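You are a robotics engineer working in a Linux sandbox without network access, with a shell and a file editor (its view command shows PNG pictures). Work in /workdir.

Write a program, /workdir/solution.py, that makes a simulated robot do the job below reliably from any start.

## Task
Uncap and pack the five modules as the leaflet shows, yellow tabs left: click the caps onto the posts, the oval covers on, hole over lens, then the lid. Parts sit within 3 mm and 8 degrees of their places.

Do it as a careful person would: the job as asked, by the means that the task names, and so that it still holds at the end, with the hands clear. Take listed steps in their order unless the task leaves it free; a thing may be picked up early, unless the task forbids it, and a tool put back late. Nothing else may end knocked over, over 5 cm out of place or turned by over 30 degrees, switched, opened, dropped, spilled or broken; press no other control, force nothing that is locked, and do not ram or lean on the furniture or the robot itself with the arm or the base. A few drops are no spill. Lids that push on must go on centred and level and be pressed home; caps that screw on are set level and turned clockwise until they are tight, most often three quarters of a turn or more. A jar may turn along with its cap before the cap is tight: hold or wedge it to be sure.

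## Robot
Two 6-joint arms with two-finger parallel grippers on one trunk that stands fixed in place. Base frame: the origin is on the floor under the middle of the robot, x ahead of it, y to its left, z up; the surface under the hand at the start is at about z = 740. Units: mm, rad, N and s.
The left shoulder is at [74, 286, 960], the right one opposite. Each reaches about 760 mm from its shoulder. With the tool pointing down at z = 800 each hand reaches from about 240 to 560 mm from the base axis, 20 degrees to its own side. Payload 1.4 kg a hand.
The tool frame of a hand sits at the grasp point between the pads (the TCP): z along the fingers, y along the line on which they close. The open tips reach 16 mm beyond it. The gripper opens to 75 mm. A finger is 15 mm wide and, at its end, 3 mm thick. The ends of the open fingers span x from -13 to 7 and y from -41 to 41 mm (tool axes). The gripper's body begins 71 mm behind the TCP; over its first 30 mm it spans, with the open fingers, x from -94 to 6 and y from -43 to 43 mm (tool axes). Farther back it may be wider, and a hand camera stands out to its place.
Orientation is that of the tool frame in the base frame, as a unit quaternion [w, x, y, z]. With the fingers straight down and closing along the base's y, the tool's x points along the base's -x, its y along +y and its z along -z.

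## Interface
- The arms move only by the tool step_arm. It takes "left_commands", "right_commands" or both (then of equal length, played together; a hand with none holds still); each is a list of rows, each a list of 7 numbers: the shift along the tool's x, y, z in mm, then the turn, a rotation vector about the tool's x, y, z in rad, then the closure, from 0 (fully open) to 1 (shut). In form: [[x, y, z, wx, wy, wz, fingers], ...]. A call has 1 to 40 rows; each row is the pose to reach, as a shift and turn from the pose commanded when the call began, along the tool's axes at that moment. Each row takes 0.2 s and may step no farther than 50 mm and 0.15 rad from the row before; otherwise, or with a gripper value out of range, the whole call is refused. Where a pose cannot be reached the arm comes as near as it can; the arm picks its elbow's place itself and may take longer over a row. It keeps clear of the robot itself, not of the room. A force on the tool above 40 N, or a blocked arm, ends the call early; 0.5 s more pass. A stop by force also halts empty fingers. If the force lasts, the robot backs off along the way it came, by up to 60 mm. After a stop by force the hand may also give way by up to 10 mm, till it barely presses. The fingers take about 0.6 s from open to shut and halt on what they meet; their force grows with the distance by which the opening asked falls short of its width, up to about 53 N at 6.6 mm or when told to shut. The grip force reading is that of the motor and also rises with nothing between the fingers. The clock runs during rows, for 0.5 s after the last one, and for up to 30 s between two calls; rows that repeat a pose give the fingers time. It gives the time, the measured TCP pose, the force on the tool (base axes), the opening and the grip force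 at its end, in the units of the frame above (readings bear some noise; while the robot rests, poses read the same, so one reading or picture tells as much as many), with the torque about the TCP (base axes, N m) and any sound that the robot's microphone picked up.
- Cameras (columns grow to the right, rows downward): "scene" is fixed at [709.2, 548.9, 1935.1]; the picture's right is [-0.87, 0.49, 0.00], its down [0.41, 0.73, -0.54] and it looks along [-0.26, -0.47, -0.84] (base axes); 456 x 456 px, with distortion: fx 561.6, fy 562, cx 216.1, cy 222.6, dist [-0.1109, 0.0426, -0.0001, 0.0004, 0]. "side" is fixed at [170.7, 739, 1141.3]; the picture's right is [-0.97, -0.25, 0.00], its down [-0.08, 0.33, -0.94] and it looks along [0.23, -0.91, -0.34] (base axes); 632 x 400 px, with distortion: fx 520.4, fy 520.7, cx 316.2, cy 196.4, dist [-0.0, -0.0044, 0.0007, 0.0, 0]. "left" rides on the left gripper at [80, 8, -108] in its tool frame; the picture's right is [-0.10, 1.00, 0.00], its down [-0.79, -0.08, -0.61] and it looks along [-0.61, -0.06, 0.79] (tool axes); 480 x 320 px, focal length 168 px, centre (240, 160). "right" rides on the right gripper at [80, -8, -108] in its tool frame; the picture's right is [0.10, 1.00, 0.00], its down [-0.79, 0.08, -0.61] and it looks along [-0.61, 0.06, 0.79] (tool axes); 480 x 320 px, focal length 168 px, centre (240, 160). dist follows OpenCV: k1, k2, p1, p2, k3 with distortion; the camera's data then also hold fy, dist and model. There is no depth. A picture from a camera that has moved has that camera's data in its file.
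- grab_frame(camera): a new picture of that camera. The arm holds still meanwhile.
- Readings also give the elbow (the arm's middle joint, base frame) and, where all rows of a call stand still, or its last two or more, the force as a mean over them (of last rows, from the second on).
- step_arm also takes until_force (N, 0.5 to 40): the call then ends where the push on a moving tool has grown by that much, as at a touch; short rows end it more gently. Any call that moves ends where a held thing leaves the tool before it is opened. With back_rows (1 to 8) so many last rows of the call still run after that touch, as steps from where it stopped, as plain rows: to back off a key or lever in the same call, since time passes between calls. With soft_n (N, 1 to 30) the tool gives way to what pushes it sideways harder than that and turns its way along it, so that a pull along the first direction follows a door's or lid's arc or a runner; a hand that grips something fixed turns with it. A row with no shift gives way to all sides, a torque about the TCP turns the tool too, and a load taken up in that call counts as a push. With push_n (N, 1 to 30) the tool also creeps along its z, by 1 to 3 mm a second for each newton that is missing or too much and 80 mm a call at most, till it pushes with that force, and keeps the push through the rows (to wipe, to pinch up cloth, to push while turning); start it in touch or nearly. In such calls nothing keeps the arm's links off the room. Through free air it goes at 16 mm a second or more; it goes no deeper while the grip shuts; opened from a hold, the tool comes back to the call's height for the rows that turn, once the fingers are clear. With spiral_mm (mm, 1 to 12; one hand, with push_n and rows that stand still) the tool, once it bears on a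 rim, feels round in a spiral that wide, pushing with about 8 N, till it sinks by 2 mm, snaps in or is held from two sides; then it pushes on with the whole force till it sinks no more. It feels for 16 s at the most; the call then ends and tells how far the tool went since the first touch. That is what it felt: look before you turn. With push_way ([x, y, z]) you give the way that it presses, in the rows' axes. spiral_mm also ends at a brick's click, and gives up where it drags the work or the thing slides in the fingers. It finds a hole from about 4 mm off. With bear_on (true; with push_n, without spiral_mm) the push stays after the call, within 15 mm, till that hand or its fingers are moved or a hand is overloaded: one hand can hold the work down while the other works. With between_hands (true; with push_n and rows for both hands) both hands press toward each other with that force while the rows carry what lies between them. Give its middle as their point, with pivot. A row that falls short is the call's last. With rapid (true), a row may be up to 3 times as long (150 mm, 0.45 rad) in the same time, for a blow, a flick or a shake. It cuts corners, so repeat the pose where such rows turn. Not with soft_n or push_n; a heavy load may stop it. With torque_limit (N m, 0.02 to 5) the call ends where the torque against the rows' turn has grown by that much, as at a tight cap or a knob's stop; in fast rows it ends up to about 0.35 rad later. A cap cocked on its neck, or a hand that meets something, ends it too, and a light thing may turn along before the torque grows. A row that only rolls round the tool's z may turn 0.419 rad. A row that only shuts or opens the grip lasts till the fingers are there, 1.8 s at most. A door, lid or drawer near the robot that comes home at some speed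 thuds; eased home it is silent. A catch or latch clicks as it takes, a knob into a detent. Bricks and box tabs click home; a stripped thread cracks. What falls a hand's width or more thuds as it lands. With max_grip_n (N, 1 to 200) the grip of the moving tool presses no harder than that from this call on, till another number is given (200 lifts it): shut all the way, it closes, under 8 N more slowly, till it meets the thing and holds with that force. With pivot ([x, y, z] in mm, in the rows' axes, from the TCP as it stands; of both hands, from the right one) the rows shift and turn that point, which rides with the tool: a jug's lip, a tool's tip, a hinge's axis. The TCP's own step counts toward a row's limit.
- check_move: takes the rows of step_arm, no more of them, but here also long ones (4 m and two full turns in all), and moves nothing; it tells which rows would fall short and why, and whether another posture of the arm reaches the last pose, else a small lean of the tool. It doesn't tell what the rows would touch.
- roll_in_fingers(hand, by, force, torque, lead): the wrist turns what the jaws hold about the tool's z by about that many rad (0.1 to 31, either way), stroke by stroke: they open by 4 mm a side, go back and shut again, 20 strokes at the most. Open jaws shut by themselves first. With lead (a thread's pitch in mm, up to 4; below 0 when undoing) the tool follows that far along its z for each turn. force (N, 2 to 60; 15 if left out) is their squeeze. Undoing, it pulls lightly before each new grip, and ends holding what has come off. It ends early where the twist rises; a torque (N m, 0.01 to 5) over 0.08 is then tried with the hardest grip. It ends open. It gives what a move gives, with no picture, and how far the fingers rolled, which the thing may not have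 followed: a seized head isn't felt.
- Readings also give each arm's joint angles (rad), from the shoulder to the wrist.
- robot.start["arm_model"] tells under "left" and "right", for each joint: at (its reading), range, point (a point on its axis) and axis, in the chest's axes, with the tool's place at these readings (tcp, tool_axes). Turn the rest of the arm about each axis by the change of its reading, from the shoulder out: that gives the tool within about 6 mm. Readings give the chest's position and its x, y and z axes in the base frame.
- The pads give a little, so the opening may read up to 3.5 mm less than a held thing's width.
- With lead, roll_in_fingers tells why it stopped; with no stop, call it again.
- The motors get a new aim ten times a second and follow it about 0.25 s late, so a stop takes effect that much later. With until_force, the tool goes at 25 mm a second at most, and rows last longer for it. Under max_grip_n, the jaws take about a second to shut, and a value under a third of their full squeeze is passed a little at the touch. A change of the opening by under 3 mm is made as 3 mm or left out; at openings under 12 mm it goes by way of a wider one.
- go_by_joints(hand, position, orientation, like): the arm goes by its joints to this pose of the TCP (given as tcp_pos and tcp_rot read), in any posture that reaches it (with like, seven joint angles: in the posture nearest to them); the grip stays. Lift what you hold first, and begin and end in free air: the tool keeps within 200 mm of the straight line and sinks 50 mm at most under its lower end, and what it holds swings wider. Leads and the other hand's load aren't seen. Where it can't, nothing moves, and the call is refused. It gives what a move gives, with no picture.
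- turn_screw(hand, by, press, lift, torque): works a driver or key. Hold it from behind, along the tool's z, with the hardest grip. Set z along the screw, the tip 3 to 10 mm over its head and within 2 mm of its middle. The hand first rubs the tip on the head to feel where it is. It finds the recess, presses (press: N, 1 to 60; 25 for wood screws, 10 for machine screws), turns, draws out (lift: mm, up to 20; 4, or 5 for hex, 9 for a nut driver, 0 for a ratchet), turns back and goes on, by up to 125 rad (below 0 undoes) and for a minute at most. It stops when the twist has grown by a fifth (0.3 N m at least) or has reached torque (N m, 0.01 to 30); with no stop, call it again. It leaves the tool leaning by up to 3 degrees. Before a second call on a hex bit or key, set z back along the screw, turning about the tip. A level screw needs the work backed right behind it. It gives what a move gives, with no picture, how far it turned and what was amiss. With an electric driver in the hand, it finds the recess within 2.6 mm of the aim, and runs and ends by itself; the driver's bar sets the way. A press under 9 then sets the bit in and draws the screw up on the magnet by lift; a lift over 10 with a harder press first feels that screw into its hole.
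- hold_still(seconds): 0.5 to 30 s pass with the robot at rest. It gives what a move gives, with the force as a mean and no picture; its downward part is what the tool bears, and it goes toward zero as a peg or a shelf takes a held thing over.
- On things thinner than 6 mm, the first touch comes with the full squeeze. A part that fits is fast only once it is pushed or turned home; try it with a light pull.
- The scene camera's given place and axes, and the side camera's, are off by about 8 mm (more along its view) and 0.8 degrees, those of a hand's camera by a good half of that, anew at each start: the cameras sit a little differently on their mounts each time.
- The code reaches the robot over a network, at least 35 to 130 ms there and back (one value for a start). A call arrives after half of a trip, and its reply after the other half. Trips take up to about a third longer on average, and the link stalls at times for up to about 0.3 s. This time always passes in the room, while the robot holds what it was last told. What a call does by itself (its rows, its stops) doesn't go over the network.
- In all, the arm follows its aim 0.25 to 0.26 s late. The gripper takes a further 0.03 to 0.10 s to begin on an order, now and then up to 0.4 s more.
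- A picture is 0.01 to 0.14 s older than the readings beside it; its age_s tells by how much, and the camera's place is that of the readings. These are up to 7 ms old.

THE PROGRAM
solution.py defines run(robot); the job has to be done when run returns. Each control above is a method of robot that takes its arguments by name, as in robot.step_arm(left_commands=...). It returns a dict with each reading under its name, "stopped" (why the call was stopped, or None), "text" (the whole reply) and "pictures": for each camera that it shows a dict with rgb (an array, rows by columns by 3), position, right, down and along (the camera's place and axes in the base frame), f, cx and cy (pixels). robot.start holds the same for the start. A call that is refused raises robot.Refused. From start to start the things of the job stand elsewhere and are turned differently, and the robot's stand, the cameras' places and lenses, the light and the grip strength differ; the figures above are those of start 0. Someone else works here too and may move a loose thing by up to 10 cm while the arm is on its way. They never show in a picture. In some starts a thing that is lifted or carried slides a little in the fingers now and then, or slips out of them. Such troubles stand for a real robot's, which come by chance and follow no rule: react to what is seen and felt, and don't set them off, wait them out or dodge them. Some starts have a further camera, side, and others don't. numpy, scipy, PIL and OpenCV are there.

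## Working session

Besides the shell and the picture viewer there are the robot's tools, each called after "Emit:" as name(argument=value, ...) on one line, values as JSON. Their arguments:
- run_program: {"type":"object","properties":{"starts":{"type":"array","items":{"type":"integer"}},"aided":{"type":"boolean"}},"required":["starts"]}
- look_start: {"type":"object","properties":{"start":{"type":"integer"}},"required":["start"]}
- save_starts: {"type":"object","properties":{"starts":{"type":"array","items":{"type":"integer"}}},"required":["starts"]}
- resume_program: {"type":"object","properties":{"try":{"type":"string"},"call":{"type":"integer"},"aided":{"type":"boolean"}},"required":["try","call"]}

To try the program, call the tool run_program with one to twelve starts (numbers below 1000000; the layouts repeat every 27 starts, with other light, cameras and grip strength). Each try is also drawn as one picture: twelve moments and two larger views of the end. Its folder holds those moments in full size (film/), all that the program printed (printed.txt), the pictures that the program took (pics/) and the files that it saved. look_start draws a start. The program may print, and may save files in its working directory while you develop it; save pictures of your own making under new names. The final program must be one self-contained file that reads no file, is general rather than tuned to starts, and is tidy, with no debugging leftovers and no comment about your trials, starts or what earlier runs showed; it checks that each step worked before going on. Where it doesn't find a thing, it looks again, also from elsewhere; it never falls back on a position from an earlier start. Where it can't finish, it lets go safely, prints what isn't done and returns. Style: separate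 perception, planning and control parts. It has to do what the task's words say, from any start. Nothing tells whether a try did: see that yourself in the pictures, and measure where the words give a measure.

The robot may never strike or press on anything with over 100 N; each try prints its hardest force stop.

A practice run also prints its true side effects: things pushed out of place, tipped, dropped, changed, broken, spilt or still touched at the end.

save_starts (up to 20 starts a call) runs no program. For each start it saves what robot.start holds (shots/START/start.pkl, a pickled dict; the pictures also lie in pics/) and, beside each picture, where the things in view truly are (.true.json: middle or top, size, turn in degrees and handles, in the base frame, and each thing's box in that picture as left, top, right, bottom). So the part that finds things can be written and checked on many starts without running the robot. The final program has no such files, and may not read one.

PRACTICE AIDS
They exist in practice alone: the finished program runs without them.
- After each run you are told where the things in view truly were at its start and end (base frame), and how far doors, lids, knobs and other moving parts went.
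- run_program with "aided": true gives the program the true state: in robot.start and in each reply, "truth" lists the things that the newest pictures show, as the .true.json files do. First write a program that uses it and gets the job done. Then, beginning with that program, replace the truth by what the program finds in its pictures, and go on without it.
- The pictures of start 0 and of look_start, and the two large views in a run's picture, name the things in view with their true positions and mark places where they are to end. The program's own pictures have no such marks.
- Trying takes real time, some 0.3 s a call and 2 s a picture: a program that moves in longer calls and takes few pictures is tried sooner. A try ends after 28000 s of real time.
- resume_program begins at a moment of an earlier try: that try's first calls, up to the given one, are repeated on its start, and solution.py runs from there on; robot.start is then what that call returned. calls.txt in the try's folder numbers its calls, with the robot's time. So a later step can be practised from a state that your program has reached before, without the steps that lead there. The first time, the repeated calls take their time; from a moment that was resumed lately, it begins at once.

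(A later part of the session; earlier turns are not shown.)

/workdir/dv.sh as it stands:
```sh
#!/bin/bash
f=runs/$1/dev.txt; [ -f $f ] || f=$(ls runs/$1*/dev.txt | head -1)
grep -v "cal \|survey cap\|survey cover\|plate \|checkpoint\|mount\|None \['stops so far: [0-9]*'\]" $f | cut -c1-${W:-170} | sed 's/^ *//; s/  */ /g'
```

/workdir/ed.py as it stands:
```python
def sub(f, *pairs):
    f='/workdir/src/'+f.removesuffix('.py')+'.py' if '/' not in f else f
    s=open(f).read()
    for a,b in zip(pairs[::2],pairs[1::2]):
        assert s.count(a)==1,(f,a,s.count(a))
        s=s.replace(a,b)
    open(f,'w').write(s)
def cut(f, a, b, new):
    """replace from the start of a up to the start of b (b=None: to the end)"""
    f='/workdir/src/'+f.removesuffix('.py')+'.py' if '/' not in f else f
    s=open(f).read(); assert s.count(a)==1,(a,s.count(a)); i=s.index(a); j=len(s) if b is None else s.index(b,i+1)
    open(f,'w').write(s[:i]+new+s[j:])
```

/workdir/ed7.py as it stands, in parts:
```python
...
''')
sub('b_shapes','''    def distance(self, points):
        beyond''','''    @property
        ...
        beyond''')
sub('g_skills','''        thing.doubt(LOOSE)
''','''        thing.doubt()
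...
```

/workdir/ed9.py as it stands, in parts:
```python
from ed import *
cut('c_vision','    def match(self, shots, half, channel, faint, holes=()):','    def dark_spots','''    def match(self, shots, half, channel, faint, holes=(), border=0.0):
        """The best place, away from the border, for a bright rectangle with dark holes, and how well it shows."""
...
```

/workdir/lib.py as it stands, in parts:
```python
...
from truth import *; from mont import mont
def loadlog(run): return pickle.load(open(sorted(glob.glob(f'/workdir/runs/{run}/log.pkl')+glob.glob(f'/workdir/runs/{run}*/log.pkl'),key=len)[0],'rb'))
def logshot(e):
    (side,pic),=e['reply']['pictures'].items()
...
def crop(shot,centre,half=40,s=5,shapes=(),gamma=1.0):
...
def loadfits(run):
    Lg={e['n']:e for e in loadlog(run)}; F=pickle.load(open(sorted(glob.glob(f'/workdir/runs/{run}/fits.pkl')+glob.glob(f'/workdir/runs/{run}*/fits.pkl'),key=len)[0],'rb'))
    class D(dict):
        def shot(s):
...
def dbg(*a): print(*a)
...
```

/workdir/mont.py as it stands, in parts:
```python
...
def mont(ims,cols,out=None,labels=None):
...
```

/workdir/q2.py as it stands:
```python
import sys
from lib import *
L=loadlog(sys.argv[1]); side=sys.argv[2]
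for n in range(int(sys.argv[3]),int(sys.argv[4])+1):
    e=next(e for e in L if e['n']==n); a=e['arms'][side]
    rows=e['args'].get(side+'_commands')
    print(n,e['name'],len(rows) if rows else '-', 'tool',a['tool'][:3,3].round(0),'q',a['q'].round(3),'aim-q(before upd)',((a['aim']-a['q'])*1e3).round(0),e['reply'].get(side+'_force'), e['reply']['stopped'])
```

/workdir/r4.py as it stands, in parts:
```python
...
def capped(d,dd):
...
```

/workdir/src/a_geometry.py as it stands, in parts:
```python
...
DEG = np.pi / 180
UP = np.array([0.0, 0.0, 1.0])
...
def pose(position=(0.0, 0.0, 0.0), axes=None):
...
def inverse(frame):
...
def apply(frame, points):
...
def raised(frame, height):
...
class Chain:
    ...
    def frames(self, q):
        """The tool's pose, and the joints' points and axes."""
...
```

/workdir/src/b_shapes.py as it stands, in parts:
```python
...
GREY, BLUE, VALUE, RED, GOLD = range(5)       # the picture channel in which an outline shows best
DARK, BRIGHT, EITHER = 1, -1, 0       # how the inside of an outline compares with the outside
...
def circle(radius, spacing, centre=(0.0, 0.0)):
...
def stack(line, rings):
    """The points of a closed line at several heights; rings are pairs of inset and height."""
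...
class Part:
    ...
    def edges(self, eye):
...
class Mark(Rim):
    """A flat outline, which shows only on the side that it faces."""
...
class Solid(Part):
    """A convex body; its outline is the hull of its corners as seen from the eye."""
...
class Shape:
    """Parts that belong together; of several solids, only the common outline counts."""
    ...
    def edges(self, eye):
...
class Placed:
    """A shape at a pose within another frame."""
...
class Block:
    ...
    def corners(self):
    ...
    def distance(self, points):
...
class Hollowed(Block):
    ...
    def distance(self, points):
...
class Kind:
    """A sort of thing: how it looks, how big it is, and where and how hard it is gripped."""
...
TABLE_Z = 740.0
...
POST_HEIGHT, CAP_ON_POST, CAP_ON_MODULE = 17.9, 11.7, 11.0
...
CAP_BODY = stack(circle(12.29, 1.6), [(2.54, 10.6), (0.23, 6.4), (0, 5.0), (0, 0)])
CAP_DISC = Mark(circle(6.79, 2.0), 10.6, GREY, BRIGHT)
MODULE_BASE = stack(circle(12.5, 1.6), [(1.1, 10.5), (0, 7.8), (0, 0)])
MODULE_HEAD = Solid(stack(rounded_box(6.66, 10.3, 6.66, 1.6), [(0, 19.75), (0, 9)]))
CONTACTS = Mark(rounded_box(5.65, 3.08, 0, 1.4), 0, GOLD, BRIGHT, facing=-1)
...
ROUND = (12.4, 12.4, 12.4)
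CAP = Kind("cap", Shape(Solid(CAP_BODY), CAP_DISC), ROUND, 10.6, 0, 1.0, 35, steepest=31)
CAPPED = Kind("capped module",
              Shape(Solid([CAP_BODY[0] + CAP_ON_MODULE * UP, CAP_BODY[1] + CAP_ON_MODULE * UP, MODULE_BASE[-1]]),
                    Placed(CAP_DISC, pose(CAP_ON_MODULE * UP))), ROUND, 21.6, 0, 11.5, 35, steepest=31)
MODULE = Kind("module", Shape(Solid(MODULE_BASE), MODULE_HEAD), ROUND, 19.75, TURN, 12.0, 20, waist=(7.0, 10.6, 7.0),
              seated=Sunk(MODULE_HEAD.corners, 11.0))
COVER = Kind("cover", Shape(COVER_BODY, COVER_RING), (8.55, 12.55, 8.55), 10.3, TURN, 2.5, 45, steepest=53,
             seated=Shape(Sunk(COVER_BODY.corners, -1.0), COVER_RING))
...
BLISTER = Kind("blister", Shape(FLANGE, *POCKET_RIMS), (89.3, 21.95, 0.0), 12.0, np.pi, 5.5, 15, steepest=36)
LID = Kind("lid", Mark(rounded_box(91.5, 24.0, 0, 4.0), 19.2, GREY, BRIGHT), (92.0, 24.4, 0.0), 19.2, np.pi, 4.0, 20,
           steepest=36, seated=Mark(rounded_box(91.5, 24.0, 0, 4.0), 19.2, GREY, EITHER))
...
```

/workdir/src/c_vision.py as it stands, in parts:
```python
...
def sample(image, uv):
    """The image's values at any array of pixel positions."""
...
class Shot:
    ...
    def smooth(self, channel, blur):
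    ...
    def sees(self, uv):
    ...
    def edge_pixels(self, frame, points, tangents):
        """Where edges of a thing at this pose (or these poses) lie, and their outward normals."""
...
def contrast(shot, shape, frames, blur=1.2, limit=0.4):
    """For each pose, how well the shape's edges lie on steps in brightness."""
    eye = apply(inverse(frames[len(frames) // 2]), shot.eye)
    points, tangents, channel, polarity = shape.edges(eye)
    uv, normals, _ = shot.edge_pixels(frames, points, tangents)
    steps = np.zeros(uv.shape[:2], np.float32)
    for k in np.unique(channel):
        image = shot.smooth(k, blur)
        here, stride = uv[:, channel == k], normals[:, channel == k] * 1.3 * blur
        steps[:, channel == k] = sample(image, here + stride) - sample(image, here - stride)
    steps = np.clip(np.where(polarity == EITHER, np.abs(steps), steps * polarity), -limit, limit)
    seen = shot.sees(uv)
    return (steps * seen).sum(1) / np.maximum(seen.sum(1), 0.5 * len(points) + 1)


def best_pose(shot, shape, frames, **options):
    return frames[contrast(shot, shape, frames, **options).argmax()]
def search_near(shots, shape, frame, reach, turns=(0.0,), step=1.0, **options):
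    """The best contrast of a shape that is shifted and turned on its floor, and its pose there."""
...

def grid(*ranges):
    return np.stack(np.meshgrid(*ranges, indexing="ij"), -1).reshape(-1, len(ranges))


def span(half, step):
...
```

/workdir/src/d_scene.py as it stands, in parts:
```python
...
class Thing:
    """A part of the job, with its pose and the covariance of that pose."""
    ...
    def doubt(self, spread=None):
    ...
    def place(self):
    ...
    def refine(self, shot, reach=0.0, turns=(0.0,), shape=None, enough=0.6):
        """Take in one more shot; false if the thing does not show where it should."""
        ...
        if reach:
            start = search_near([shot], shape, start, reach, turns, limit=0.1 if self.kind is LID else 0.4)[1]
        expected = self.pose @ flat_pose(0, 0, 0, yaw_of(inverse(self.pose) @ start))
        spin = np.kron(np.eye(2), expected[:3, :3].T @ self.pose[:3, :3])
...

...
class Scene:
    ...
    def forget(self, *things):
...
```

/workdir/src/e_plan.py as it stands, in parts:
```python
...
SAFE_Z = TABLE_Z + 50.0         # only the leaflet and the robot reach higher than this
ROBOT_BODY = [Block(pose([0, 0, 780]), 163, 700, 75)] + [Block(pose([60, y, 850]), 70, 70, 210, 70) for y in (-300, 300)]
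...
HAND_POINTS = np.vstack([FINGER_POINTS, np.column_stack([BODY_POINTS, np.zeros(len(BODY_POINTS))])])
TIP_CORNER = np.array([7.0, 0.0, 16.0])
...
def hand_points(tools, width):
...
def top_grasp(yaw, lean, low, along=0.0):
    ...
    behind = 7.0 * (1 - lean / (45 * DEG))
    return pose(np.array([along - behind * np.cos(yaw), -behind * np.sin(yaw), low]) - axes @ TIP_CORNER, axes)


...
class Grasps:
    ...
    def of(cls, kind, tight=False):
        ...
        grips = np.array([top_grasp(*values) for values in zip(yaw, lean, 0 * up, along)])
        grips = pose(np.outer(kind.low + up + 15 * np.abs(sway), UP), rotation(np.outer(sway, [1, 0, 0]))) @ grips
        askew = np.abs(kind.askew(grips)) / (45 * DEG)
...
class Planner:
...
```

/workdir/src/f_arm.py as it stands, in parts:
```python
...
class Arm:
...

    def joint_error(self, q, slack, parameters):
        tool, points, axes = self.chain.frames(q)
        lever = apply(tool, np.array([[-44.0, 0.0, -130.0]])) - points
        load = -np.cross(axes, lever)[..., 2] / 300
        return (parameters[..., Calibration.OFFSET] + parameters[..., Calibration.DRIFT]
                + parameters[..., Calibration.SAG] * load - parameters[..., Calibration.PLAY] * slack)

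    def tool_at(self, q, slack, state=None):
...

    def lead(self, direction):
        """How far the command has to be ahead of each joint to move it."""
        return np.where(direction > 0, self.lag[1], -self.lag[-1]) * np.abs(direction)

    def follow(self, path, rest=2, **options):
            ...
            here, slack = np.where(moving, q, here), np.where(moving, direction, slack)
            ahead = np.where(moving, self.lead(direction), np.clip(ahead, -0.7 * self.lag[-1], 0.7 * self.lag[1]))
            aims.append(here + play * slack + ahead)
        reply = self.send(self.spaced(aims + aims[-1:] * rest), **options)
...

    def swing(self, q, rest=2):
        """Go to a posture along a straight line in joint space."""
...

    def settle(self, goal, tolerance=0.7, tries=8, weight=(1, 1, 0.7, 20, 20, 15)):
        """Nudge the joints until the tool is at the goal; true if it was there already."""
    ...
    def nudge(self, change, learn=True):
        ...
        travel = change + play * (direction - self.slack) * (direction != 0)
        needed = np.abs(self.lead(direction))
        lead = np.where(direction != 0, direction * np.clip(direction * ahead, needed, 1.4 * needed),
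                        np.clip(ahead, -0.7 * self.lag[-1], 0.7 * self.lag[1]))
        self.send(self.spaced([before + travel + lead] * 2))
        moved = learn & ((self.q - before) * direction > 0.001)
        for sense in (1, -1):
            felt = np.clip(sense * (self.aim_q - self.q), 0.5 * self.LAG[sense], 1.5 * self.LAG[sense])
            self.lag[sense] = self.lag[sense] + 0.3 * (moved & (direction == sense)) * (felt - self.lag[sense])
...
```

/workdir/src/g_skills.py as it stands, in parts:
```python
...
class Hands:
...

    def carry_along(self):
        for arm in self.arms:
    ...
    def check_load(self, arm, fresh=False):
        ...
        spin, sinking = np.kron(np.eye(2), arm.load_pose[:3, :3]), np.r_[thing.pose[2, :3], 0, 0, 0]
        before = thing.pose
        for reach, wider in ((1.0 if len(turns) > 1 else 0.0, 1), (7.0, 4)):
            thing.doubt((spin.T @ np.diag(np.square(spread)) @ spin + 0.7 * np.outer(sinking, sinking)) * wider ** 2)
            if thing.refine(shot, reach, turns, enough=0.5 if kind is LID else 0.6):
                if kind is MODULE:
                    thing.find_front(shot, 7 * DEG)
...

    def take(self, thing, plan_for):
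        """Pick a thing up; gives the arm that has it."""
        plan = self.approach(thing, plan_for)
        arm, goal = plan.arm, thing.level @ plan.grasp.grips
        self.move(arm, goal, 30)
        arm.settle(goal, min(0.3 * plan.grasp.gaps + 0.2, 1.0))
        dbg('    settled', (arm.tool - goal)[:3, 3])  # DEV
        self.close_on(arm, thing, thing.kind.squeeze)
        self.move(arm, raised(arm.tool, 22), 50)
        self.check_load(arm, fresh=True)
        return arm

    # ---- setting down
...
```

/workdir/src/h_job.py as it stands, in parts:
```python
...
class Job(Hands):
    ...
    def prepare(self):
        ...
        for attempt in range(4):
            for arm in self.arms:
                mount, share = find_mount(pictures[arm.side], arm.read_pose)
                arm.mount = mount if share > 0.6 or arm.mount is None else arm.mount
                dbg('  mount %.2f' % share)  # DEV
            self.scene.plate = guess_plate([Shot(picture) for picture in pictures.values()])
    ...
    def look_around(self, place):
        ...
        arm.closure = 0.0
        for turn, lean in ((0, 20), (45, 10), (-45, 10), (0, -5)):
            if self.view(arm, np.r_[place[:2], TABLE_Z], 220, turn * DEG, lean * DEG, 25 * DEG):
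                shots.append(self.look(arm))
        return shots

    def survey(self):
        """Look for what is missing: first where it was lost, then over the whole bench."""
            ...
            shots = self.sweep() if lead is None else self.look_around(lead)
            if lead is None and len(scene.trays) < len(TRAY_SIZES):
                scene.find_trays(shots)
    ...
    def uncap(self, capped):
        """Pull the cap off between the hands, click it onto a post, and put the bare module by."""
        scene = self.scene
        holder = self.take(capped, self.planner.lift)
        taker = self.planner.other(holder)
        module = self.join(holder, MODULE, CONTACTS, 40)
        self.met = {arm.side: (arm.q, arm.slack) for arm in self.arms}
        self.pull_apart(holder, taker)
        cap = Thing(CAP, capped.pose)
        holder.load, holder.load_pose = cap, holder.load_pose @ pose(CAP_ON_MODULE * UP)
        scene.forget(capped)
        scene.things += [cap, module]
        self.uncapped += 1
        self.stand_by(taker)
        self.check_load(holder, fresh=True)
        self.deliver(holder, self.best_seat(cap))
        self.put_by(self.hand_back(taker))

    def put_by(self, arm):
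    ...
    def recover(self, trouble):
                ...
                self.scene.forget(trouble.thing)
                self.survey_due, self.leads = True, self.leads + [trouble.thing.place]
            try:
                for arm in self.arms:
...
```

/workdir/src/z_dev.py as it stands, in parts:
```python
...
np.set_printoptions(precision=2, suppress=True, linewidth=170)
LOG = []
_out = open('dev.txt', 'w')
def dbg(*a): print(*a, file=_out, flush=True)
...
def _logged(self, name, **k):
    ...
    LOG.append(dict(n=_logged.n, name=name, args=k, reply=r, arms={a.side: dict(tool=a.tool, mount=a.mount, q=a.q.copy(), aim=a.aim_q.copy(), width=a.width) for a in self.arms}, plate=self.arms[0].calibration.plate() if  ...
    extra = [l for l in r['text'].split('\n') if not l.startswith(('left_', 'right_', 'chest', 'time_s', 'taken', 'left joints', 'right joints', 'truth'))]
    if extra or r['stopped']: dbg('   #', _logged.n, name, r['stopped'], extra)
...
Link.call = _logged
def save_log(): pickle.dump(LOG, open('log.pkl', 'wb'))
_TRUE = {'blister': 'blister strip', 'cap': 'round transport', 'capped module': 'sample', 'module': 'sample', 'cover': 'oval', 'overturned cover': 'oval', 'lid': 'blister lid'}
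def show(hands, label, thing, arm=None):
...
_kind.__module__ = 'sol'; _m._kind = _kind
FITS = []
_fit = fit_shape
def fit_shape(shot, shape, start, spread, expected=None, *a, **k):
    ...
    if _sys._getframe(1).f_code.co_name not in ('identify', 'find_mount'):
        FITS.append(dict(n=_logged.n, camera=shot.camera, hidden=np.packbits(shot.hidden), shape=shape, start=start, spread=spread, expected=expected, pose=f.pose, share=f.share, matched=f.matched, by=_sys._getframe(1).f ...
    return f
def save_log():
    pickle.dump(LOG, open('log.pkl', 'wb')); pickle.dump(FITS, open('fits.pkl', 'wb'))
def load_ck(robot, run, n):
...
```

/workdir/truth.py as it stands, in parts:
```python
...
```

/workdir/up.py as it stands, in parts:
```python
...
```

```bash
cd /workdir && rm -rf src_bak4 && cp -r src src_bak4 && cat > ed10.py <<'E'
from ed import *
# friction grows with the load on the shoulder
sub('f_arm',
'''    def joint_error(self, q, slack, parameters):
        tool, points, axes = self.chain.frames(q)
        lever = apply(tool, np.array([[-44.0, 0.0, -130.0]])) - points
        load = -np.cross(axes, lever)[..., 2] / 300
        return (parameters[..., Calibration.OFFSET] + parameters[..., Calibration.DRIFT]
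                + parameters[..., Calibration.SAG] * load - parameters[..., Calibration.PLAY] * slack)
''','''    def burden(self, q):
        """The lever of the hand's weight about each joint, in units of 300 mm."""
        tool, points, axes = self.chain.frames(q)
        return -np.cross(axes, apply(tool, np.array([[-44.0, 0.0, -130.0]])) - points)[..., 2] / 300

    def joint_error(self, q, slack, parameters):
        return (parameters[..., Calibration.OFFSET] + parameters[..., Calibration.DRIFT]
                + parameters[..., Calibration.SAG] * self.burden(q) - parameters[..., Calibration.PLAY] * slack)
''',
'''    def lead(self, direction):
        """How far the command has to be ahead of each joint to move it."""
        return np.where(direction > 0, self.lag[1], -self.lag[-1]) * np.abs(direction)
''','''    def friction(self, q):
        """Each joint's friction as a share of its usual one: that of the shoulder grows with its burden."""
        return np.where(np.arange(6) == 1, np.clip(0.12 + 0.77 * self.burden(q), 0.5, 1.4), 1.0)

    def lead(self, q, direction, ahead):
        """How far the command has to be ahead of each joint to move it, or may stay ahead without moving it."""
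        forth, back = self.friction(q) * [self.lag[1], -self.lag[-1]]
        return np.select([direction > 0, direction < 0], [forth, back], np.clip(ahead, 0.7 * back, 0.7 * forth))
''',
'''            ahead = np.where(moving, self.lead(direction), np.clip(ahead, -0.7 * self.lag[-1], 0.7 * self.lag[1]))
''','''            ahead = self.lead(q, direction, ahead)
''',
'''        needed = np.abs(self.lead(direction))
        lead = np.where(direction != 0, direction * np.clip(direction * ahead, needed, 1.4 * needed),
                        np.clip(ahead, -0.7 * self.lag[-1], 0.7 * self.lag[1]))
''','''        lead = self.lead(before, direction, ahead)
        lead = lead * np.where(direction != 0, np.clip(ahead / np.where(lead, lead, 1), 1, 1.4), 1)
''',
'''np.clip(sense * (self.aim_q - self.q), 0.5''','''np.clip(sense * (self.aim_q - self.q) / self.friction(self.q), 0.5''')
cut('f_arm','    def swing(self','    def settle(','')
sub('c_vision','''    eye = apply(inverse(frames[len(frames) // 2]), shot.eye)
    points, tangents, channel, polarity = shape.edges(eye)
    uv, normals, _ = shot.edge_pixels(frames, points, tangents)
    steps = np.zeros(uv.shape[:2], np.float32)
    for k in np.unique(channel):
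        image = shot.smooth(k, blur)
        here, stride = uv[:, channel == k], normals[:, channel == k] * 1.3 * blur
        steps[:, channel == k] = sample(image, here + stride) - sample(image, here - stride)
    steps = np.clip(np.where(polarity == EITHER, np.abs(steps), steps * polarity), -limit, limit)
    seen = shot.sees(uv)
    return (steps * seen).sum(1) / np.maximum(seen.sum(1), 0.5 * len(points) + 1)
''','''    eye = apply(inverse(frames[len(frames) // 2]), shot.eye)
    (points, tangents, channel, polarity), scores = shape.edges(eye), []
    for first in range(0, len(frames), 1000):
        uv, normals, _ = shot.edge_pixels(frames[first:first + 1000], points, tangents)
        steps = np.zeros(uv.shape[:2], np.float32)
        for k in np.unique(channel):
            image = shot.smooth(k, blur)
            here, stride = uv[:, channel == k], normals[:, channel == k] * 1.3 * blur
            steps[:, channel == k] = sample(image, here + stride) - sample(image, here - stride)
        steps = np.clip(np.where(polarity == EITHER, np.abs(steps), steps * polarity), -limit, limit)
        seen = shot.sees(uv)
        scores.append((steps * seen).sum(1) / np.maximum(seen.sum(1), 0.5 * len(points) + 1))
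    return np.concatenate(scores)
''')
sub('b_shapes','''CAPPED = Kind("capped module",
              Shape(Solid([CAP_BODY[0] + CAP_ON_MODULE * UP, CAP_BODY[1] + CAP_ON_MODULE * UP, MODULE_BASE[-1]]),
                    Placed(CAP_DISC, pose(CAP_ON_MODULE * UP))), ROUND, 21.6, 0, 11.5, 35, steepest=31)
''','''CAPPED = Kind("capped module", Shape(Solid(CAPPED_BODY), Mark(circle(6.89, 2.0), 21.6, GREY, BRIGHT)), ROUND, 21.6, 0, 11.5, 35,
              steepest=31)
''','''MODULE_BASE = stack''','''CAPPED_BODY = stack(circle(12.75, 1.6), [(2.75, 21.6), (0.44, 17.4), (0, 0)])
MODULE_BASE = stack''')
sub('g_skills',
'''        before = thing.pose
        for reach, wider in ((1.0 if len(turns) > 1 else 0.0, 1), (7.0, 4)):
            thing.doubt((spin.T @ np.diag(np.square(spread)) @ spin + 0.7 * np.outer(sinking, sinking)) * wider ** 2)
            if thing.refine(shot, reach, turns, enough=0.5 if kind is LID else 0.6):
''','''        before = thing.pose  # DEV
        for reach, wider, enough in ((float(len(turns) > 1), 1, 0.4 if kind is COVER and not fresh else 0.6), (7.0, 4, 0.6)):
            thing.doubt((spin.T @ np.diag(np.square(spread)) @ spin + 0.7 * np.outer(sinking, sinking)) * wider ** 2)
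            if thing.refine(shot, reach, turns, enough=0.5 if kind is LID else enough):
''',
'''    def take(self, thing, plan_for):
        """Pick a thing up; gives the arm that has it."""
        plan = self.approach(thing, plan_for)
        arm, goal = plan.arm, thing.level @ plan.grasp.grips
        self.move(arm, goal, 30)
        arm.settle(goal, min(0.3 * plan.grasp.gaps + 0.2, 1.0))
        dbg('    settled', (arm.tool - goal)[:3, 3])  # DEV
        self.close_on(arm, thing, thing.kind.squeeze)
        self.move(arm, raised(arm.tool, 22), 50)
        self.check_load(arm, fresh=True)
        return arm
''','''    def grip(self, thing, plan_for):
        """Shut a hand on a thing where it lies; gives that arm."""
        plan = self.approach(thing, plan_for)
        arm, goal, gap = plan.arm, thing.level @ plan.grasp.grips, plan.grasp.gaps
        arm.settle(raised(goal, (arm.tool - goal)[2, 3]), 0.3 * gap + 0.6, 4, (1, 1, 0.2, 10, 10, 10))
        dbg('    hovering', (arm.tool - goal)[:3, 3])  # DEV
        self.move(arm, goal, 30)
        dbg('    arrived', (arm.tool - goal)[:3, 3])  # DEV
        arm.settle(goal, 2.0 if thing.kind is LID else min(0.3 * gap + 0.2, 1.0))
        dbg('    settled', (arm.tool - goal)[:3, 3])  # DEV
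        self.close_on(arm, thing, thing.kind.squeeze)
        return arm

    def lift(self, arm):
        self.move(arm, raised(arm.tool, 22), 50)
        self.check_load(arm, fresh=True)
        return arm

    def take(self, thing, plan_for):
        """Pick a thing up; gives the arm that has it."""
        return self.lift(self.grip(thing, plan_for))
''')
sub('h_job',
'''        for turn, lean in ((0, 20), (45, 10), (-45, 10), (0, -5)):
            if self.view(arm, np.r_[place[:2], TABLE_Z], 220, turn * DEG, lean * DEG, 25 * DEG):
                shots.append(self.look(arm))
        return shots
''','''        target = np.array([max(place[0], 240), place[1], TABLE_Z])
        for turn, lean in ((0, 20), (45, 10), (-45, 10), (0, -5)):
            if any(self.view(arm, target, distance, turn * DEG, lean * DEG, off * DEG) for distance, off in ((220, 25), (270, 10))):
                shots.append(self.look(arm))
        return shots
''',
'''            if lead is None and len(scene.trays)''','''            if not shots:
                continue
            if lead is None and len(scene.trays)''',
'''        scene = self.scene
        holder = self.take(capped, self.planner.lift)
        taker = self.planner.other(holder)
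        module = self.join(holder, MODULE, CONTACTS, 40)
        self.met = {arm.side: (arm.q, arm.slack) for arm in self.arms}
        self.pull_apart(holder, taker)
        cap = Thing(CAP, capped.pose)
        holder.load, holder.load_pose = cap, holder.load_pose @ pose(CAP_ON_MODULE * UP)
        scene.forget(capped)
        scene.things += [cap, module]
        self.uncapped += 1
        self.stand_by(taker)
        self.check_load(holder, fresh=True)
        self.deliver(holder, self.best_seat(cap))
        self.put_by(self.hand_back(taker))
''','''        clicks = self.link.clicks
        holder = self.grip(capped, self.planner.lift)
        taker = self.planner.other(holder)
        if self.link.clicks > clicks:       # the squeeze alone has popped the cap off
            self.seek(capped.place)
            cap = self.note_uncapped(holder)
            self.deliver(self.lift(holder), self.best_seat(cap))
            return
        module = self.join(self.lift(holder), MODULE, CONTACTS, 40)
        self.met = {arm.side: (arm.q, arm.slack) for arm in self.arms}
        self.pull_apart(holder, taker)
        self.scene.things.append(module)
        cap = self.note_uncapped(holder)
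        self.stand_by(taker)
        self.check_load(holder, fresh=True)
        self.deliver(holder, self.best_seat(cap))
        self.put_by(self.hand_back(taker))

    def note_uncapped(self, holder):
        """From now on this hand holds a cap alone; gives that cap."""
        self.scene.forget(holder.load)
        holder.load, holder.load_pose = Thing(CAP, holder.load.pose), holder.load_pose @ pose(CAP_ON_MODULE * UP)
        self.scene.things.append(holder.load)
        self.uncapped += 1
        return holder.load
''',
'''    def survey(self):''','''    def seek(self, place):
        self.survey_due, self.leads = True, self.leads + [place]

    def survey(self):''',
'''                self.survey_due, self.leads = True, self.leads + [trouble.thing.place]
''','''                self.seek(trouble.thing.place)
''',
'''                for arm in self.arms:
                    self.feel_load(arm)
''','''                for arm in self.arms:
                    self.rise(arm)
                    self.feel_load(arm)
''')
sub('g_skills','''    def carry_along(self):''','''    def rise(self, arm):
        """Draw a hand that is down among the things slowly up, so that it drags none of them along."""
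        depth = SAFE_Z - 10 - self.planner.lowest(arm, arm.tool)
        if depth > 3:
            self.move(arm, raised(arm.tool, min(depth, 20)), 20, 0)

    def carry_along(self):''')
sub('z_dev','''LOG = []
''','''import collections as _c
LOG = _c.deque(maxlen=1); _log = open('log.pks', 'wb'); _fits = open('fits.pks', 'wb')
def _packed(e):
    r = e['reply']
    if not r.get('pictures'): return e
    return {**e, 'reply': {**r, 'pictures': {k: {**p, 'rgb': cv2.imencode('.png', p['rgb'], [cv2.IMWRITE_PNG_COMPRESSION, 1])[1].tobytes()} for k, p in r['pictures'].items()}}}
''','''    extra = [l for''','''    pickle.dump(_packed(LOG[-1]), _log)
    extra = [l for''','''def save_log(): pickle.dump(LOG, open('log.pkl', 'wb'))
''','','FITS = []\n','','''        FITS.append(dict(''','''        pickle.dump(dict(''','''by=_sys._getframe(1).f_code.co_name))''','''by=_sys._getframe(1).f_code.co_name), _fits)''',
'''    pickle.dump(LOG, open('log.pkl', 'wb')); pickle.dump(FITS, open('fits.pkl', 'wb'))''','''    _log.flush(); _fits.flush()''')
sub('/workdir/lib.py','''def loadlog(run): return pickle.load(open(sorted(glob.glob(f'/workdir/runs/{run}/log.pkl')+glob.glob(f'/workdir/runs/{run}*/log.pkl'),key=len)[0],'rb'))
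''','''class _Pic(dict):
    def __getitem__(s,k):
        v=dict.__getitem__(s,k)
        return cv2.imdecode(np.frombuffer(v,np.uint8),1) if isinstance(v,bytes) else v
def _load(run,name):
    p=sorted(glob.glob(f'/workdir/runs/{run}/{name}.pk?')+glob.glob(f'/workdir/runs/{run}*/{name}.pk?'),key=len)[0]; f=open(p,'rb')
    if p.endswith('l'): return pickle.load(f)
    out=[]
    try:
        while 1: out.append(pickle.load(f))
    except (EOFError,pickle.UnpicklingError): return out
def loadlog(run):
    L=_load(run,'log')
    for e in L:
        if e['reply'].get('pictures'): e['reply']['pictures']={k:_Pic(p) for k,p in e['reply']['pictures'].items()}
    return L
''','''F=pickle.load(open(sorted(glob.glob(f'/workdir/runs/{run}/fits.pkl')+glob.glob(f'/workdir/runs/{run}*/fits.pkl'),key=len)[0],'rb'))''','''F=_load(run,'fits')''')
E
python ed10.py && grep -n "swing\|self.lead(" src/*.py; ./dv.sh 044_start14 | tail -22
```

```text
src/f_arm.py:252:            ahead = self.lead(q, direction, ahead)
src/f_arm.py:300:        lead = self.lead(before, direction, ahead)
File "solution.py", line 2835, in body
job.work()
~~~~~~~~^^
File "solution.py", line 2731, in work
self.advance(kind)
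~~~~~~~~~~~~^^^^^^
File "solution.py", line 2675, in advance
return self.survey()
~~~~~~~~~~~^^
File "solution.py", line 2549, in survey
scene.find_long(shots, kind, lead)
~~~~~~~~~~~~~~~^^^^^^^^^^^^^^^^^^^
File "solution.py", line 1128, in find_long
score, frame = Map((90, BENCH[0][1]), (680, 350), TABLE_Z + kind.height).match(clear, kind.size[:2], GREY, *look)
~~~~~~~~~~~~~~~~~~~~~~~~~~~~~~~~~~~~~~~~~~~~~~~~~~~~~~~~~~~~~~~^^^^^^^^^^^^^^^^^^^^^^^^^^^^^^^^^^^
File "solution.py", line 788, in match
slopes = self.slopes(shots, channel, faint)
File "solution.py", line 784, in slopes
return (total / count).astype(np.float32)
^^^^^^^^^^^^^^^^^^^^^^
AttributeError: 'float' object has no attribute 'astype'
```

```bash
cd /workdir && ./dv.sh 044_start14 | grep -B12 -A1 "TROUBLE the lid" | tail -16; grep -n "checkpoint" runs/044_start14/dev.txt | tail -3; ls runs/044_start14/film | tail -4; cat > r7.py <<'E'
from lib import *
from PIL import Image
import glob,sys
fs=sorted(glob.glob(f'runs/{sys.argv[1]}/film/*'))
print([f.split('/')[-1] for f in fs])
E
python r7.py 044_start14; ls runs/044_start14/*.png
```

```text
plan lid right cost 6.6 final False lean 23 askew -0 open 58.5 [ 275. -260. 740.]
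1155 recognise lid [ 207.2 -337.2 739.9] yaw 75 
1157 sight lid [ 208.5 -337.3 740.5] yaw 75 
settled [-3.52 -2.21 3.56]
closed 49.7 expected 48.5
in hand 1 [-0.43 -0.74 -0.18] [2.31 0.19 1.33] askew 0.0
1171 held lid [ 209.3 -335.7 767.3] yaw 77 
deliver lid 0 cost 0.2 False
# 1172 step_arm stopped in row 13 (right hand): the held thing left the tool; the commanded pose is now the measured one ['stopped in row 13 (right hand): the held thi

TROUBLE the right hand did not get through: stopped in row 13 (right hand): the held thing left the tool; the commanded pose is now the measured one

TROUBLE the lid slipped out of the fingers
Traceback (most recent call last):
905:checkpoint 1147 cpu 146
923:checkpoint 1174 cpu 181
926:checkpoint 1174 cpu 181
08_1082s.png
09_1268s.png
10_1561s.png
11_1788s.png
['00_0s.png', '01_54s.png', '02_127s.png', '03_214s.png', '04_298s.png', '05_413s.png', '06_637s.png', '07_875s.png', '08_1082s.png', '09_1268s.png', '10_1561s.png', '11_1788s.png']
runs/044_start14/film.png
```

```bash
cd /workdir && python up.py runs/044_start14/film/11_1788s.png v/a.png 1.0; ./dv.sh 044_start14 | grep -B24 "TROUBLE the right hand did not" | head -14; python q2.py 044_start14 right 1156 1174
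```

```text
DIP cover [0. 1.6] calls 22 [ -0.1 0.1 -4.9 -10. -0.6 0.4] -2.7 true [ 0 -1 10] yaw -96 -91 tilt 11 1 mod [343 -21 761]
push 8 [3. 1.9 5. ] [344.84 -18.78 780.76] 17.0
push 14 [2.3 1.5 9.1] [344.12 -18.9 780.02] 17.0
# 1143 step_arm None ['heard: snap']
push 19 [ 1.5 2. 14.3] [343.46 -19.24 778.1 ] 17.0
in hand 1 [-0. -0. -0.11] [ 0.22 -0. 0. ] askew 0.2
1145 held cover [345.1 -19.4 761.6] yaw -90 err [ 1. -0.5 -0.3] yaw 0.5 front 6.90
DOWN cover [-0.7 1. -1.4 1.1 0.4 0.3] -1.2 1
plan lid right cost 7.1 final False lean 23 askew -0 open 58.5 [ 275. -260. 740.]
1149 recognise lid [ 213.2 -314.3 739.7] yaw 75 
plan lid right cost 5.3 final False lean 22 askew -0 open 55.8 [ 275. -260. 740.]
1151 recognise lid [ 211.4 -322.1 739.6] yaw 75 
plan lid right cost 5.7 final False lean 23 askew -0 open 58.5 [ 275. -260. 740.]
1153 recognise lid [ 208.8 -334. 739.6] yaw 75 
1156 step_arm 8 tool [ 227. -264.  790.] q [ 0.62  0.41  2.35  0.72  1.8  -0.69] aim-q(before upd) [-107.  -38. -128.  108.   47. -109.] [0.3, 0.0, 2.0] None
1157 grab_frame - tool [ 227. -264.  790.] q [ 0.62  0.41  2.35  0.72  1.8  -0.69] aim-q(before upd) [  7.  34.  11. -31. -13.  10.] None None
1158 step_arm 5 tool [ 228. -264.  776.] q [ 0.62  0.47  2.36  0.66  1.8  -0.7 ] aim-q(before upd) [ 13. -23.   9.  25. -17.  22.] [-0.8, 0.3, 3.6] None
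1159 grab_frame - tool [ 228. -264.  776.] q [ 0.62  0.47  2.36  0.66  1.8  -0.7 ] aim-q(before upd) [ -9.  26.   8. -26.  16. -16.] None None
1160 step_arm 7 tool [ 225. -265.  762.] q [ 0.62  0.53  2.36  0.61  1.8  -0.69] aim-q(before upd) [ -9. -34.   4.  24.  16. -23.] [-1.9, 2.2, 9.6] None
1161 step_arm 2 tool [ 226. -265.  762.] q [ 0.62  0.53  2.36  0.61  1.8  -0.68] aim-q(before upd) [ -8.  37.   8. -50.   8.   1.] [-2.4, 2.6, 11.9] None
1162 step_arm 2 tool [ 226. -265.  762.] q [ 0.62  0.53  2.36  0.61  1.8  -0.69] aim-q(before upd) [-14.  43.   8. -62.   8.   3.] [-1.9, 4.3, 11.1] None
1163 step_arm 2 tool [ 226. -265.  762.] q [ 0.62  0.53  2.36  0.61  1.8  -0.69] aim-q(before upd) [ -8.  48.   8. -66.   8. -25.] [-1.9, 3.9, 12.2] None
1164 step_arm 2 tool [ 226. -265.  762.] q [ 0.62  0.53  2.36  0.61  1.8  -0.69] aim-q(before upd) [ -8.  50.   9. -66.   8. -35.] [-1.9, 3.9, 11.2] None
1165 step_arm 2 tool [ 226. -266.  762.] q [ 0.62  0.53  2.36  0.61  1.8  -0.69] aim-q(before upd) [-13.  49.   8. -65.   8. -15.] [-2.5, 4.1, 12.1] None
1166 step_arm 2 tool [ 226. -266.  762.] q [ 0.62  0.53  2.36  0.61  1.8  -0.69] aim-q(before upd) [-17.  51.   8. -65.   8. -14.] [-1.6, 4.8, 12.5] None
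1167 step_arm 2 tool [ 226. -266.  762.] q [ 0.62  0.53  2.36  0.61  1.8  -0.69] aim-q(before upd) [-17.  50.   8. -68.   8. -13.] [-1.6, 4.0, 12.1] None
1168 step_arm 2 tool [ 226. -265.  762.] q [ 0.62  0.53  2.36  0.61  1.8  -0.69] aim-q(before upd) [-17.  50.  10. -70.   8. -13.] [-1.9, 4.6, 13.1] None
1169 step_arm 2 tool [ 228. -268.  761.] q [ 0.61  0.54  2.36  0.6   1.82 -0.69] aim-q(before upd) [-13.  46.   8. -63.  -7. -12.] [-2.8, 2.0, 11.2] None
1170 step_arm 6 tool [ 229. -267.  788.] q [ 0.61  0.43  2.35  0.71  1.82 -0.7 ] aim-q(before upd) [ -13.  154.   18. -174.   -9.  -11.] [0.3, -0.5, -2.6] None
1171 grab_frame - tool [ 229. -267.  788.] q [ 0.61  0.43  2.35  0.71  1.82 -0.7 ] aim-q(before upd) [ -6. -15. -13.   5.  -9. -11.] None None
1172 step_arm 16 tool [ 226. -277.  818.] q [ 0.31  0.3   2.3   0.83  1.68 -0.25] aim-q(before upd) [ 302.  113.   34. -111.  129. -461.] [1.8, 0.9, -2.5] stopped in row 13 (right hand): the held thing left the tool; the commanded pose is now the measured one
1173 go_by_joints - tool [ 226. -277.  818.] q [ 0.31  0.3   2.3   0.83  1.68 -0.24] aim-q(before upd) [-136.  -34.    7.   11.  -69.  186.] [-0.7, -0.4, 0.2] None
1174 go_by_joints - tool [ 226. -277.  818.] q [ 0.31  0.3   2.3   0.83  1.68 -0.24] aim-q(before upd) [-2. -0.  0. -1. -0.  0.] [1.0, -1.0, -1.0] None
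```

View /workdir/v/a.png

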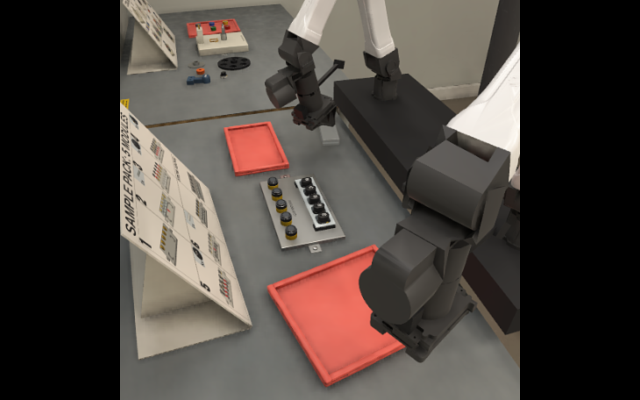

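```bash
cd /workdir && cat > r8.py <<'E'
from lib import *
L=loadlog('044_start14')
e=next(e for e in L if e['n']==1165); T=e['arms']['right']['tool']; print(T.round(2))
P=hand_points(T,58.5); d=np.min([b.distance(P) for b in ROBOT_BODY],0)
for k in np.argsort(d)[:5]: print(HAND_POINTS[k],P[k].round(0),d[k].round(1))
print('low',P[np.argsort(P[:,2])[:3]].round(1))
ims=[];lab=[]
for e in L:
    if e['name']=='grab_frame' and e['n'] in (1157,1159,1171):
        (k,p),=e['reply']['pictures'].items(); ims.append(cv2.resize((255*(p['rgb'][...,::-1]/255)**.6).astype(np.uint8),None,fx=1.3,fy=1.3)); lab.append(str(e['n']))
mont(ims,2,'v/a.png',lab)
E
python r8.py
```

```text
[[  -0.19   -0.96   -0.21  225.95]
 [  -0.9     0.26   -0.36 -265.53]
 [   0.4     0.12   -0.91  761.75]
 [   0.      0.      0.      1.  ]]
[  6.6  20.  -45.    1. ] [ 187. -243.  811.] 23.8
[  6.6  23.  -66.    1. ] [ 188. -234.  831.] 25.3
[  6.6  14.  -30.    1. ] [ 189. -250.  797.] 26.4
[  6.6   9.  -18.    1. ] [ 192. -255.  785.] 28.7
[ 6.6  6.2 -8.   1. ] [ 192. -259.  776.] 29.6
low [[ 254.  -273.   740.7]
 [ 252.  -272.5  741. ]
 [ 252.6 -279.1  743.4]]
```

View /workdir/v/a.png

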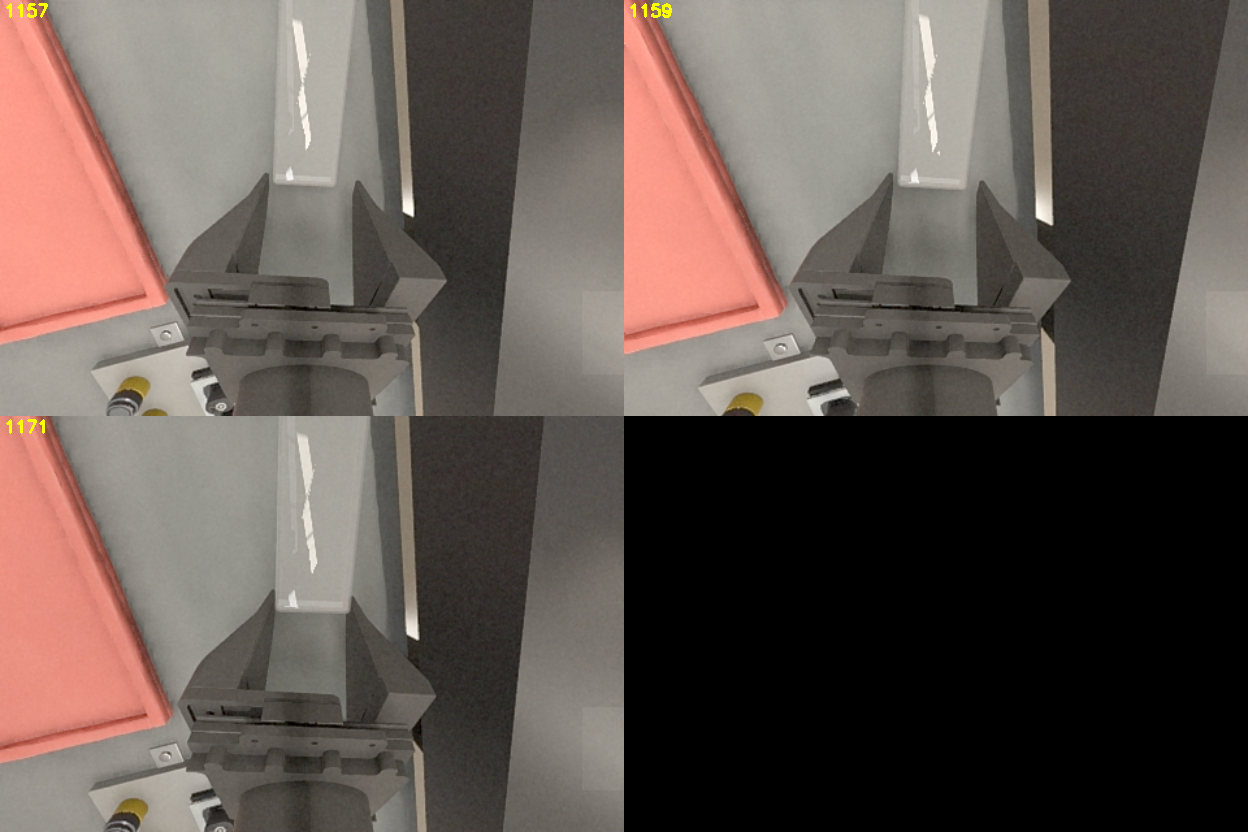

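```bash
cd /workdir && cat > r8.py <<'E'
from lib import *
F=[f for f in loadfits('044_start14') if 1148<f['n']<1173 and f['by']=='refine']
ims=[]
for f in F[:6]:
    sh=f.shot(); ims.append(crop(sh,(240,110),(150,110),1.6,[(f['shape'],f['pose'])],.8)); print(f['n'],f['share'],f['matched'],f['pose'][:3,3])
mont(ims,3,'v/a.png',[str(f['n']) for f in F[:6]])
E
python r8.py; grep "lid" runs/044_start14/dev.txt | head -3
```

```text
1149 0.618421052631579 47 [ 213.15 -314.28  739.71]
1151 0.6282051282051282 49 [ 211.37 -322.05  739.62]
1153 0.6794871794871795 53 [ 208.79 -334.04  739.64]
1155 0.775 62 [ 207.22 -337.16  739.89]
1157 0.618421052631579 47 [ 208.51 -337.26  740.49]
1159 0.5789473684210527 44 [ 208.45 -337.27  740.97]
   long lid 0.51 [ 208. -300.] 75
    57 survey lid [ 208. -300.  740.] yaw 75  
  plan lid right cost 7.1 final False lean 23 askew -0 open 58.5 [ 275. -260.  740.]
```

View /workdir/v/a.png

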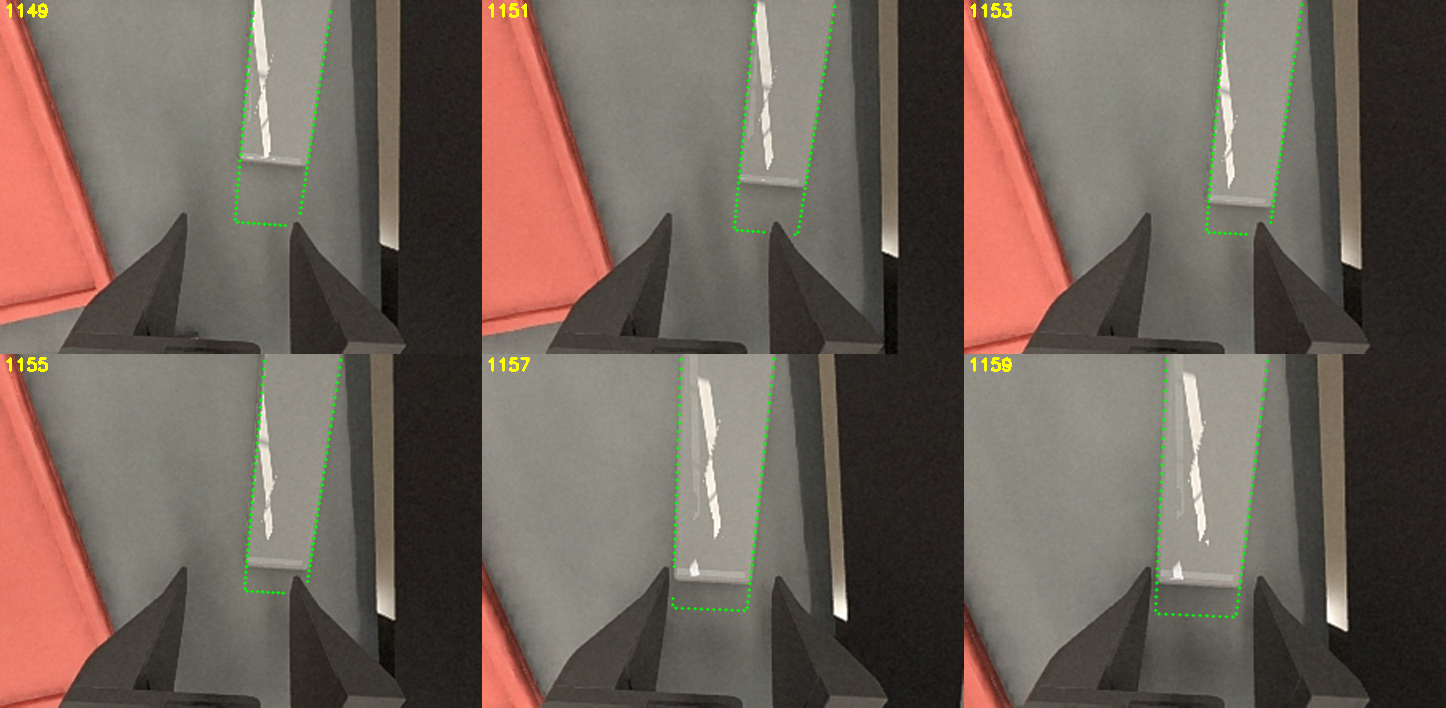

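```bash
cd /workdir && cat > ed11.py <<'E'
from ed import *
sub('c_vision','''def grid(*ranges):''','''def slide_along(shot, shape, frame, **options):
    """The pose of a long shape whose sides are placed well, slid until its ends fit too."""
    steps = grid(span(102, 1.5), span(2, 1), [0])
    scores = contrast(shot, shape, frame @ pose(steps), **options)
    return frame @ pose(steps[(scores * (1 - np.abs(steps[:, 0]) / 1200)).argmax()])


def grid(*ranges):''')
sub('d_scene','''            start = search_near([shot], shape, start, reach, turns, limit=0.1 if self.kind is LID else 0.4)[1]
''','''            limit = 0.1 if self.kind is LID else 0.4
            start = search_near([shot], shape, start, reach, turns, limit=limit)[1]
            start = slide_along(shot, shape, start, limit=limit) if self.kind.long and reach > 10 else start
''')
sub('e_plan','''    return pose(np.array([along - behind * np.cos(yaw), -behind * np.sin(yaw), low]) - axes @ TIP_CORNER, axes)''',
'''    low += 14.0 * np.sin(max(-lean, 0))
    return pose(np.array([along - behind * np.cos(yaw), -behind * np.sin(yaw), low]) - axes @ TIP_CORNER, axes)''',
'''kind.low + up + 15 * np.abs(sway)''','''kind.low + up + 25 * np.abs(sway)''')
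E
python ed11.py; cat > r9.py <<'E'
from lib import *
import glob
for run in sorted(glob.glob('runs/04[1234]*')+glob.glob('runs/03[6789]*')):
    run=run[5:]
    try: F=loadfits(run)
    except Exception as e: continue
    out=[]
    for f in F:
        if f['by']!='refine' or f['pose'][2,3]>746 or np.ndim(f['spread'])<2 or abs(f['spread'][0,0]-25)>1 or f['share']<.5: continue
        k=[k for k in (LID,BLISTER) if f['shape'].corners.shape==k.shape.corners.shape and np.allclose(f['shape'].corners,k.shape.corners)]
        if not k: continue
        T=slide_along(f.shot(),k[0].shape,f['start'],limit=.1 if k[0] is LID else .4)
        out.append('%s%d:%.0f'%(k[0].name[0],f['n'],(inverse(f['start'])@T)[0,3]))
    print(run,*out)
    del F
E
python r9.py
```

```text
036_start2 b80:0
036_start24 b61:0
037_start2
038_start0 b61:0
038_start5 b60:0 l600:66 l654:-77 l780:83 l804:-26 l828:39 l853:44 l879:52 l903:95 l928:-32 l952:-87 l977:39 l1231:-18 l1260:33
039_start5
041_start3 b60:0 l300:100
041_start4 b60:0 l941:-27 l968:-32 l1084:64 l1136:75 l1166:4 l1241:3 l1271:-94 l1301:96 l1331:-57 l1361:-94 l1391:-98 l1422:-86 l1452:-53
041_start5 b60:0
041_start6 b61:0 l1127:-45 l1175:15 l1205:-72
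042_start274 b59:0 l87:0
042_start275 b59:0 l84:0
042_start279 b61:0 l102:0
042_start3 b60:0 l503:94 l527:56 l686:99 l716:75 l1756:0
042_start6 b61:0 l736:-87 l1285:-90 l2148:-45 l2298:0
043_start0 b61:0
043_start1 b60:0 l1278:12
043_start2 b79:0 l116:-80 l148:-98 l180:14 l212:36
043_start7 b59:0 l1005:0 l1007:0
043_start8 b64:33
044_start10 b92:-28 l92:72 b94:0 l1215:0
044_start11 b61:0 l1248:0 l1250:0 l1268:-18 l1282:0 l1297:3
044_start13 b60:0 l1650:0
044_start14 b60:0 l1149:-44 l1151:-33 l1153:-21 l1155:-17
044_start15 b93:33 l93:79 b96:0 l1148:0 l1181:-46 l1216:-54 l1226:0 l1259:-53 l1294:101 l1304:0 l1338:3 l1372:-26 l1382:-2 l1416:-63 l1451:-58 l1461:0 l1494:-37 l1530:-42 l1540:0 l1573:-52 l1591:0 l1624:90 l1659:64 l1669:0 l1702:-48 l1737:-53 l1747:0 l1780:-50 l1814:-21 l1838:0 l1872:-11 l1907:-45 l1917:0 l1950:-77 l1985:81 l1995:0 l2028:-29 l2062:-53
044_start16 b92:-26 l92:43 b94:0 l539:72 l573:-21 l607:-52 l641:36 l675:-27 l709:38 l743:-102 l777:42 l811:63 l845:-100 l879:27 l913:44 l948:51 l982:76 l1016:-20 l1050:28 l1084:52 l1118:-26 l1276:35 l1311:101 l1345:48 l1379:66 l1413:60 l1447:84 l1481:43 l1516:-21 l1550:87 l1584:-19 l1618:39 l1652:63 l1686:-91 l1720:30 l1754:99 l1789:54 l1823:81 l1857:-16 l1891:-46 l1925:-63 l1959:60 l1993:36
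044_start2 b92:18 l92:58 b94:0 l1264:0
044_start20 b92:18 l92:58 b94:0 l1264:0
044_start9 b61:0 l82:-42 b85:0 l1395:0 l1397:0
```

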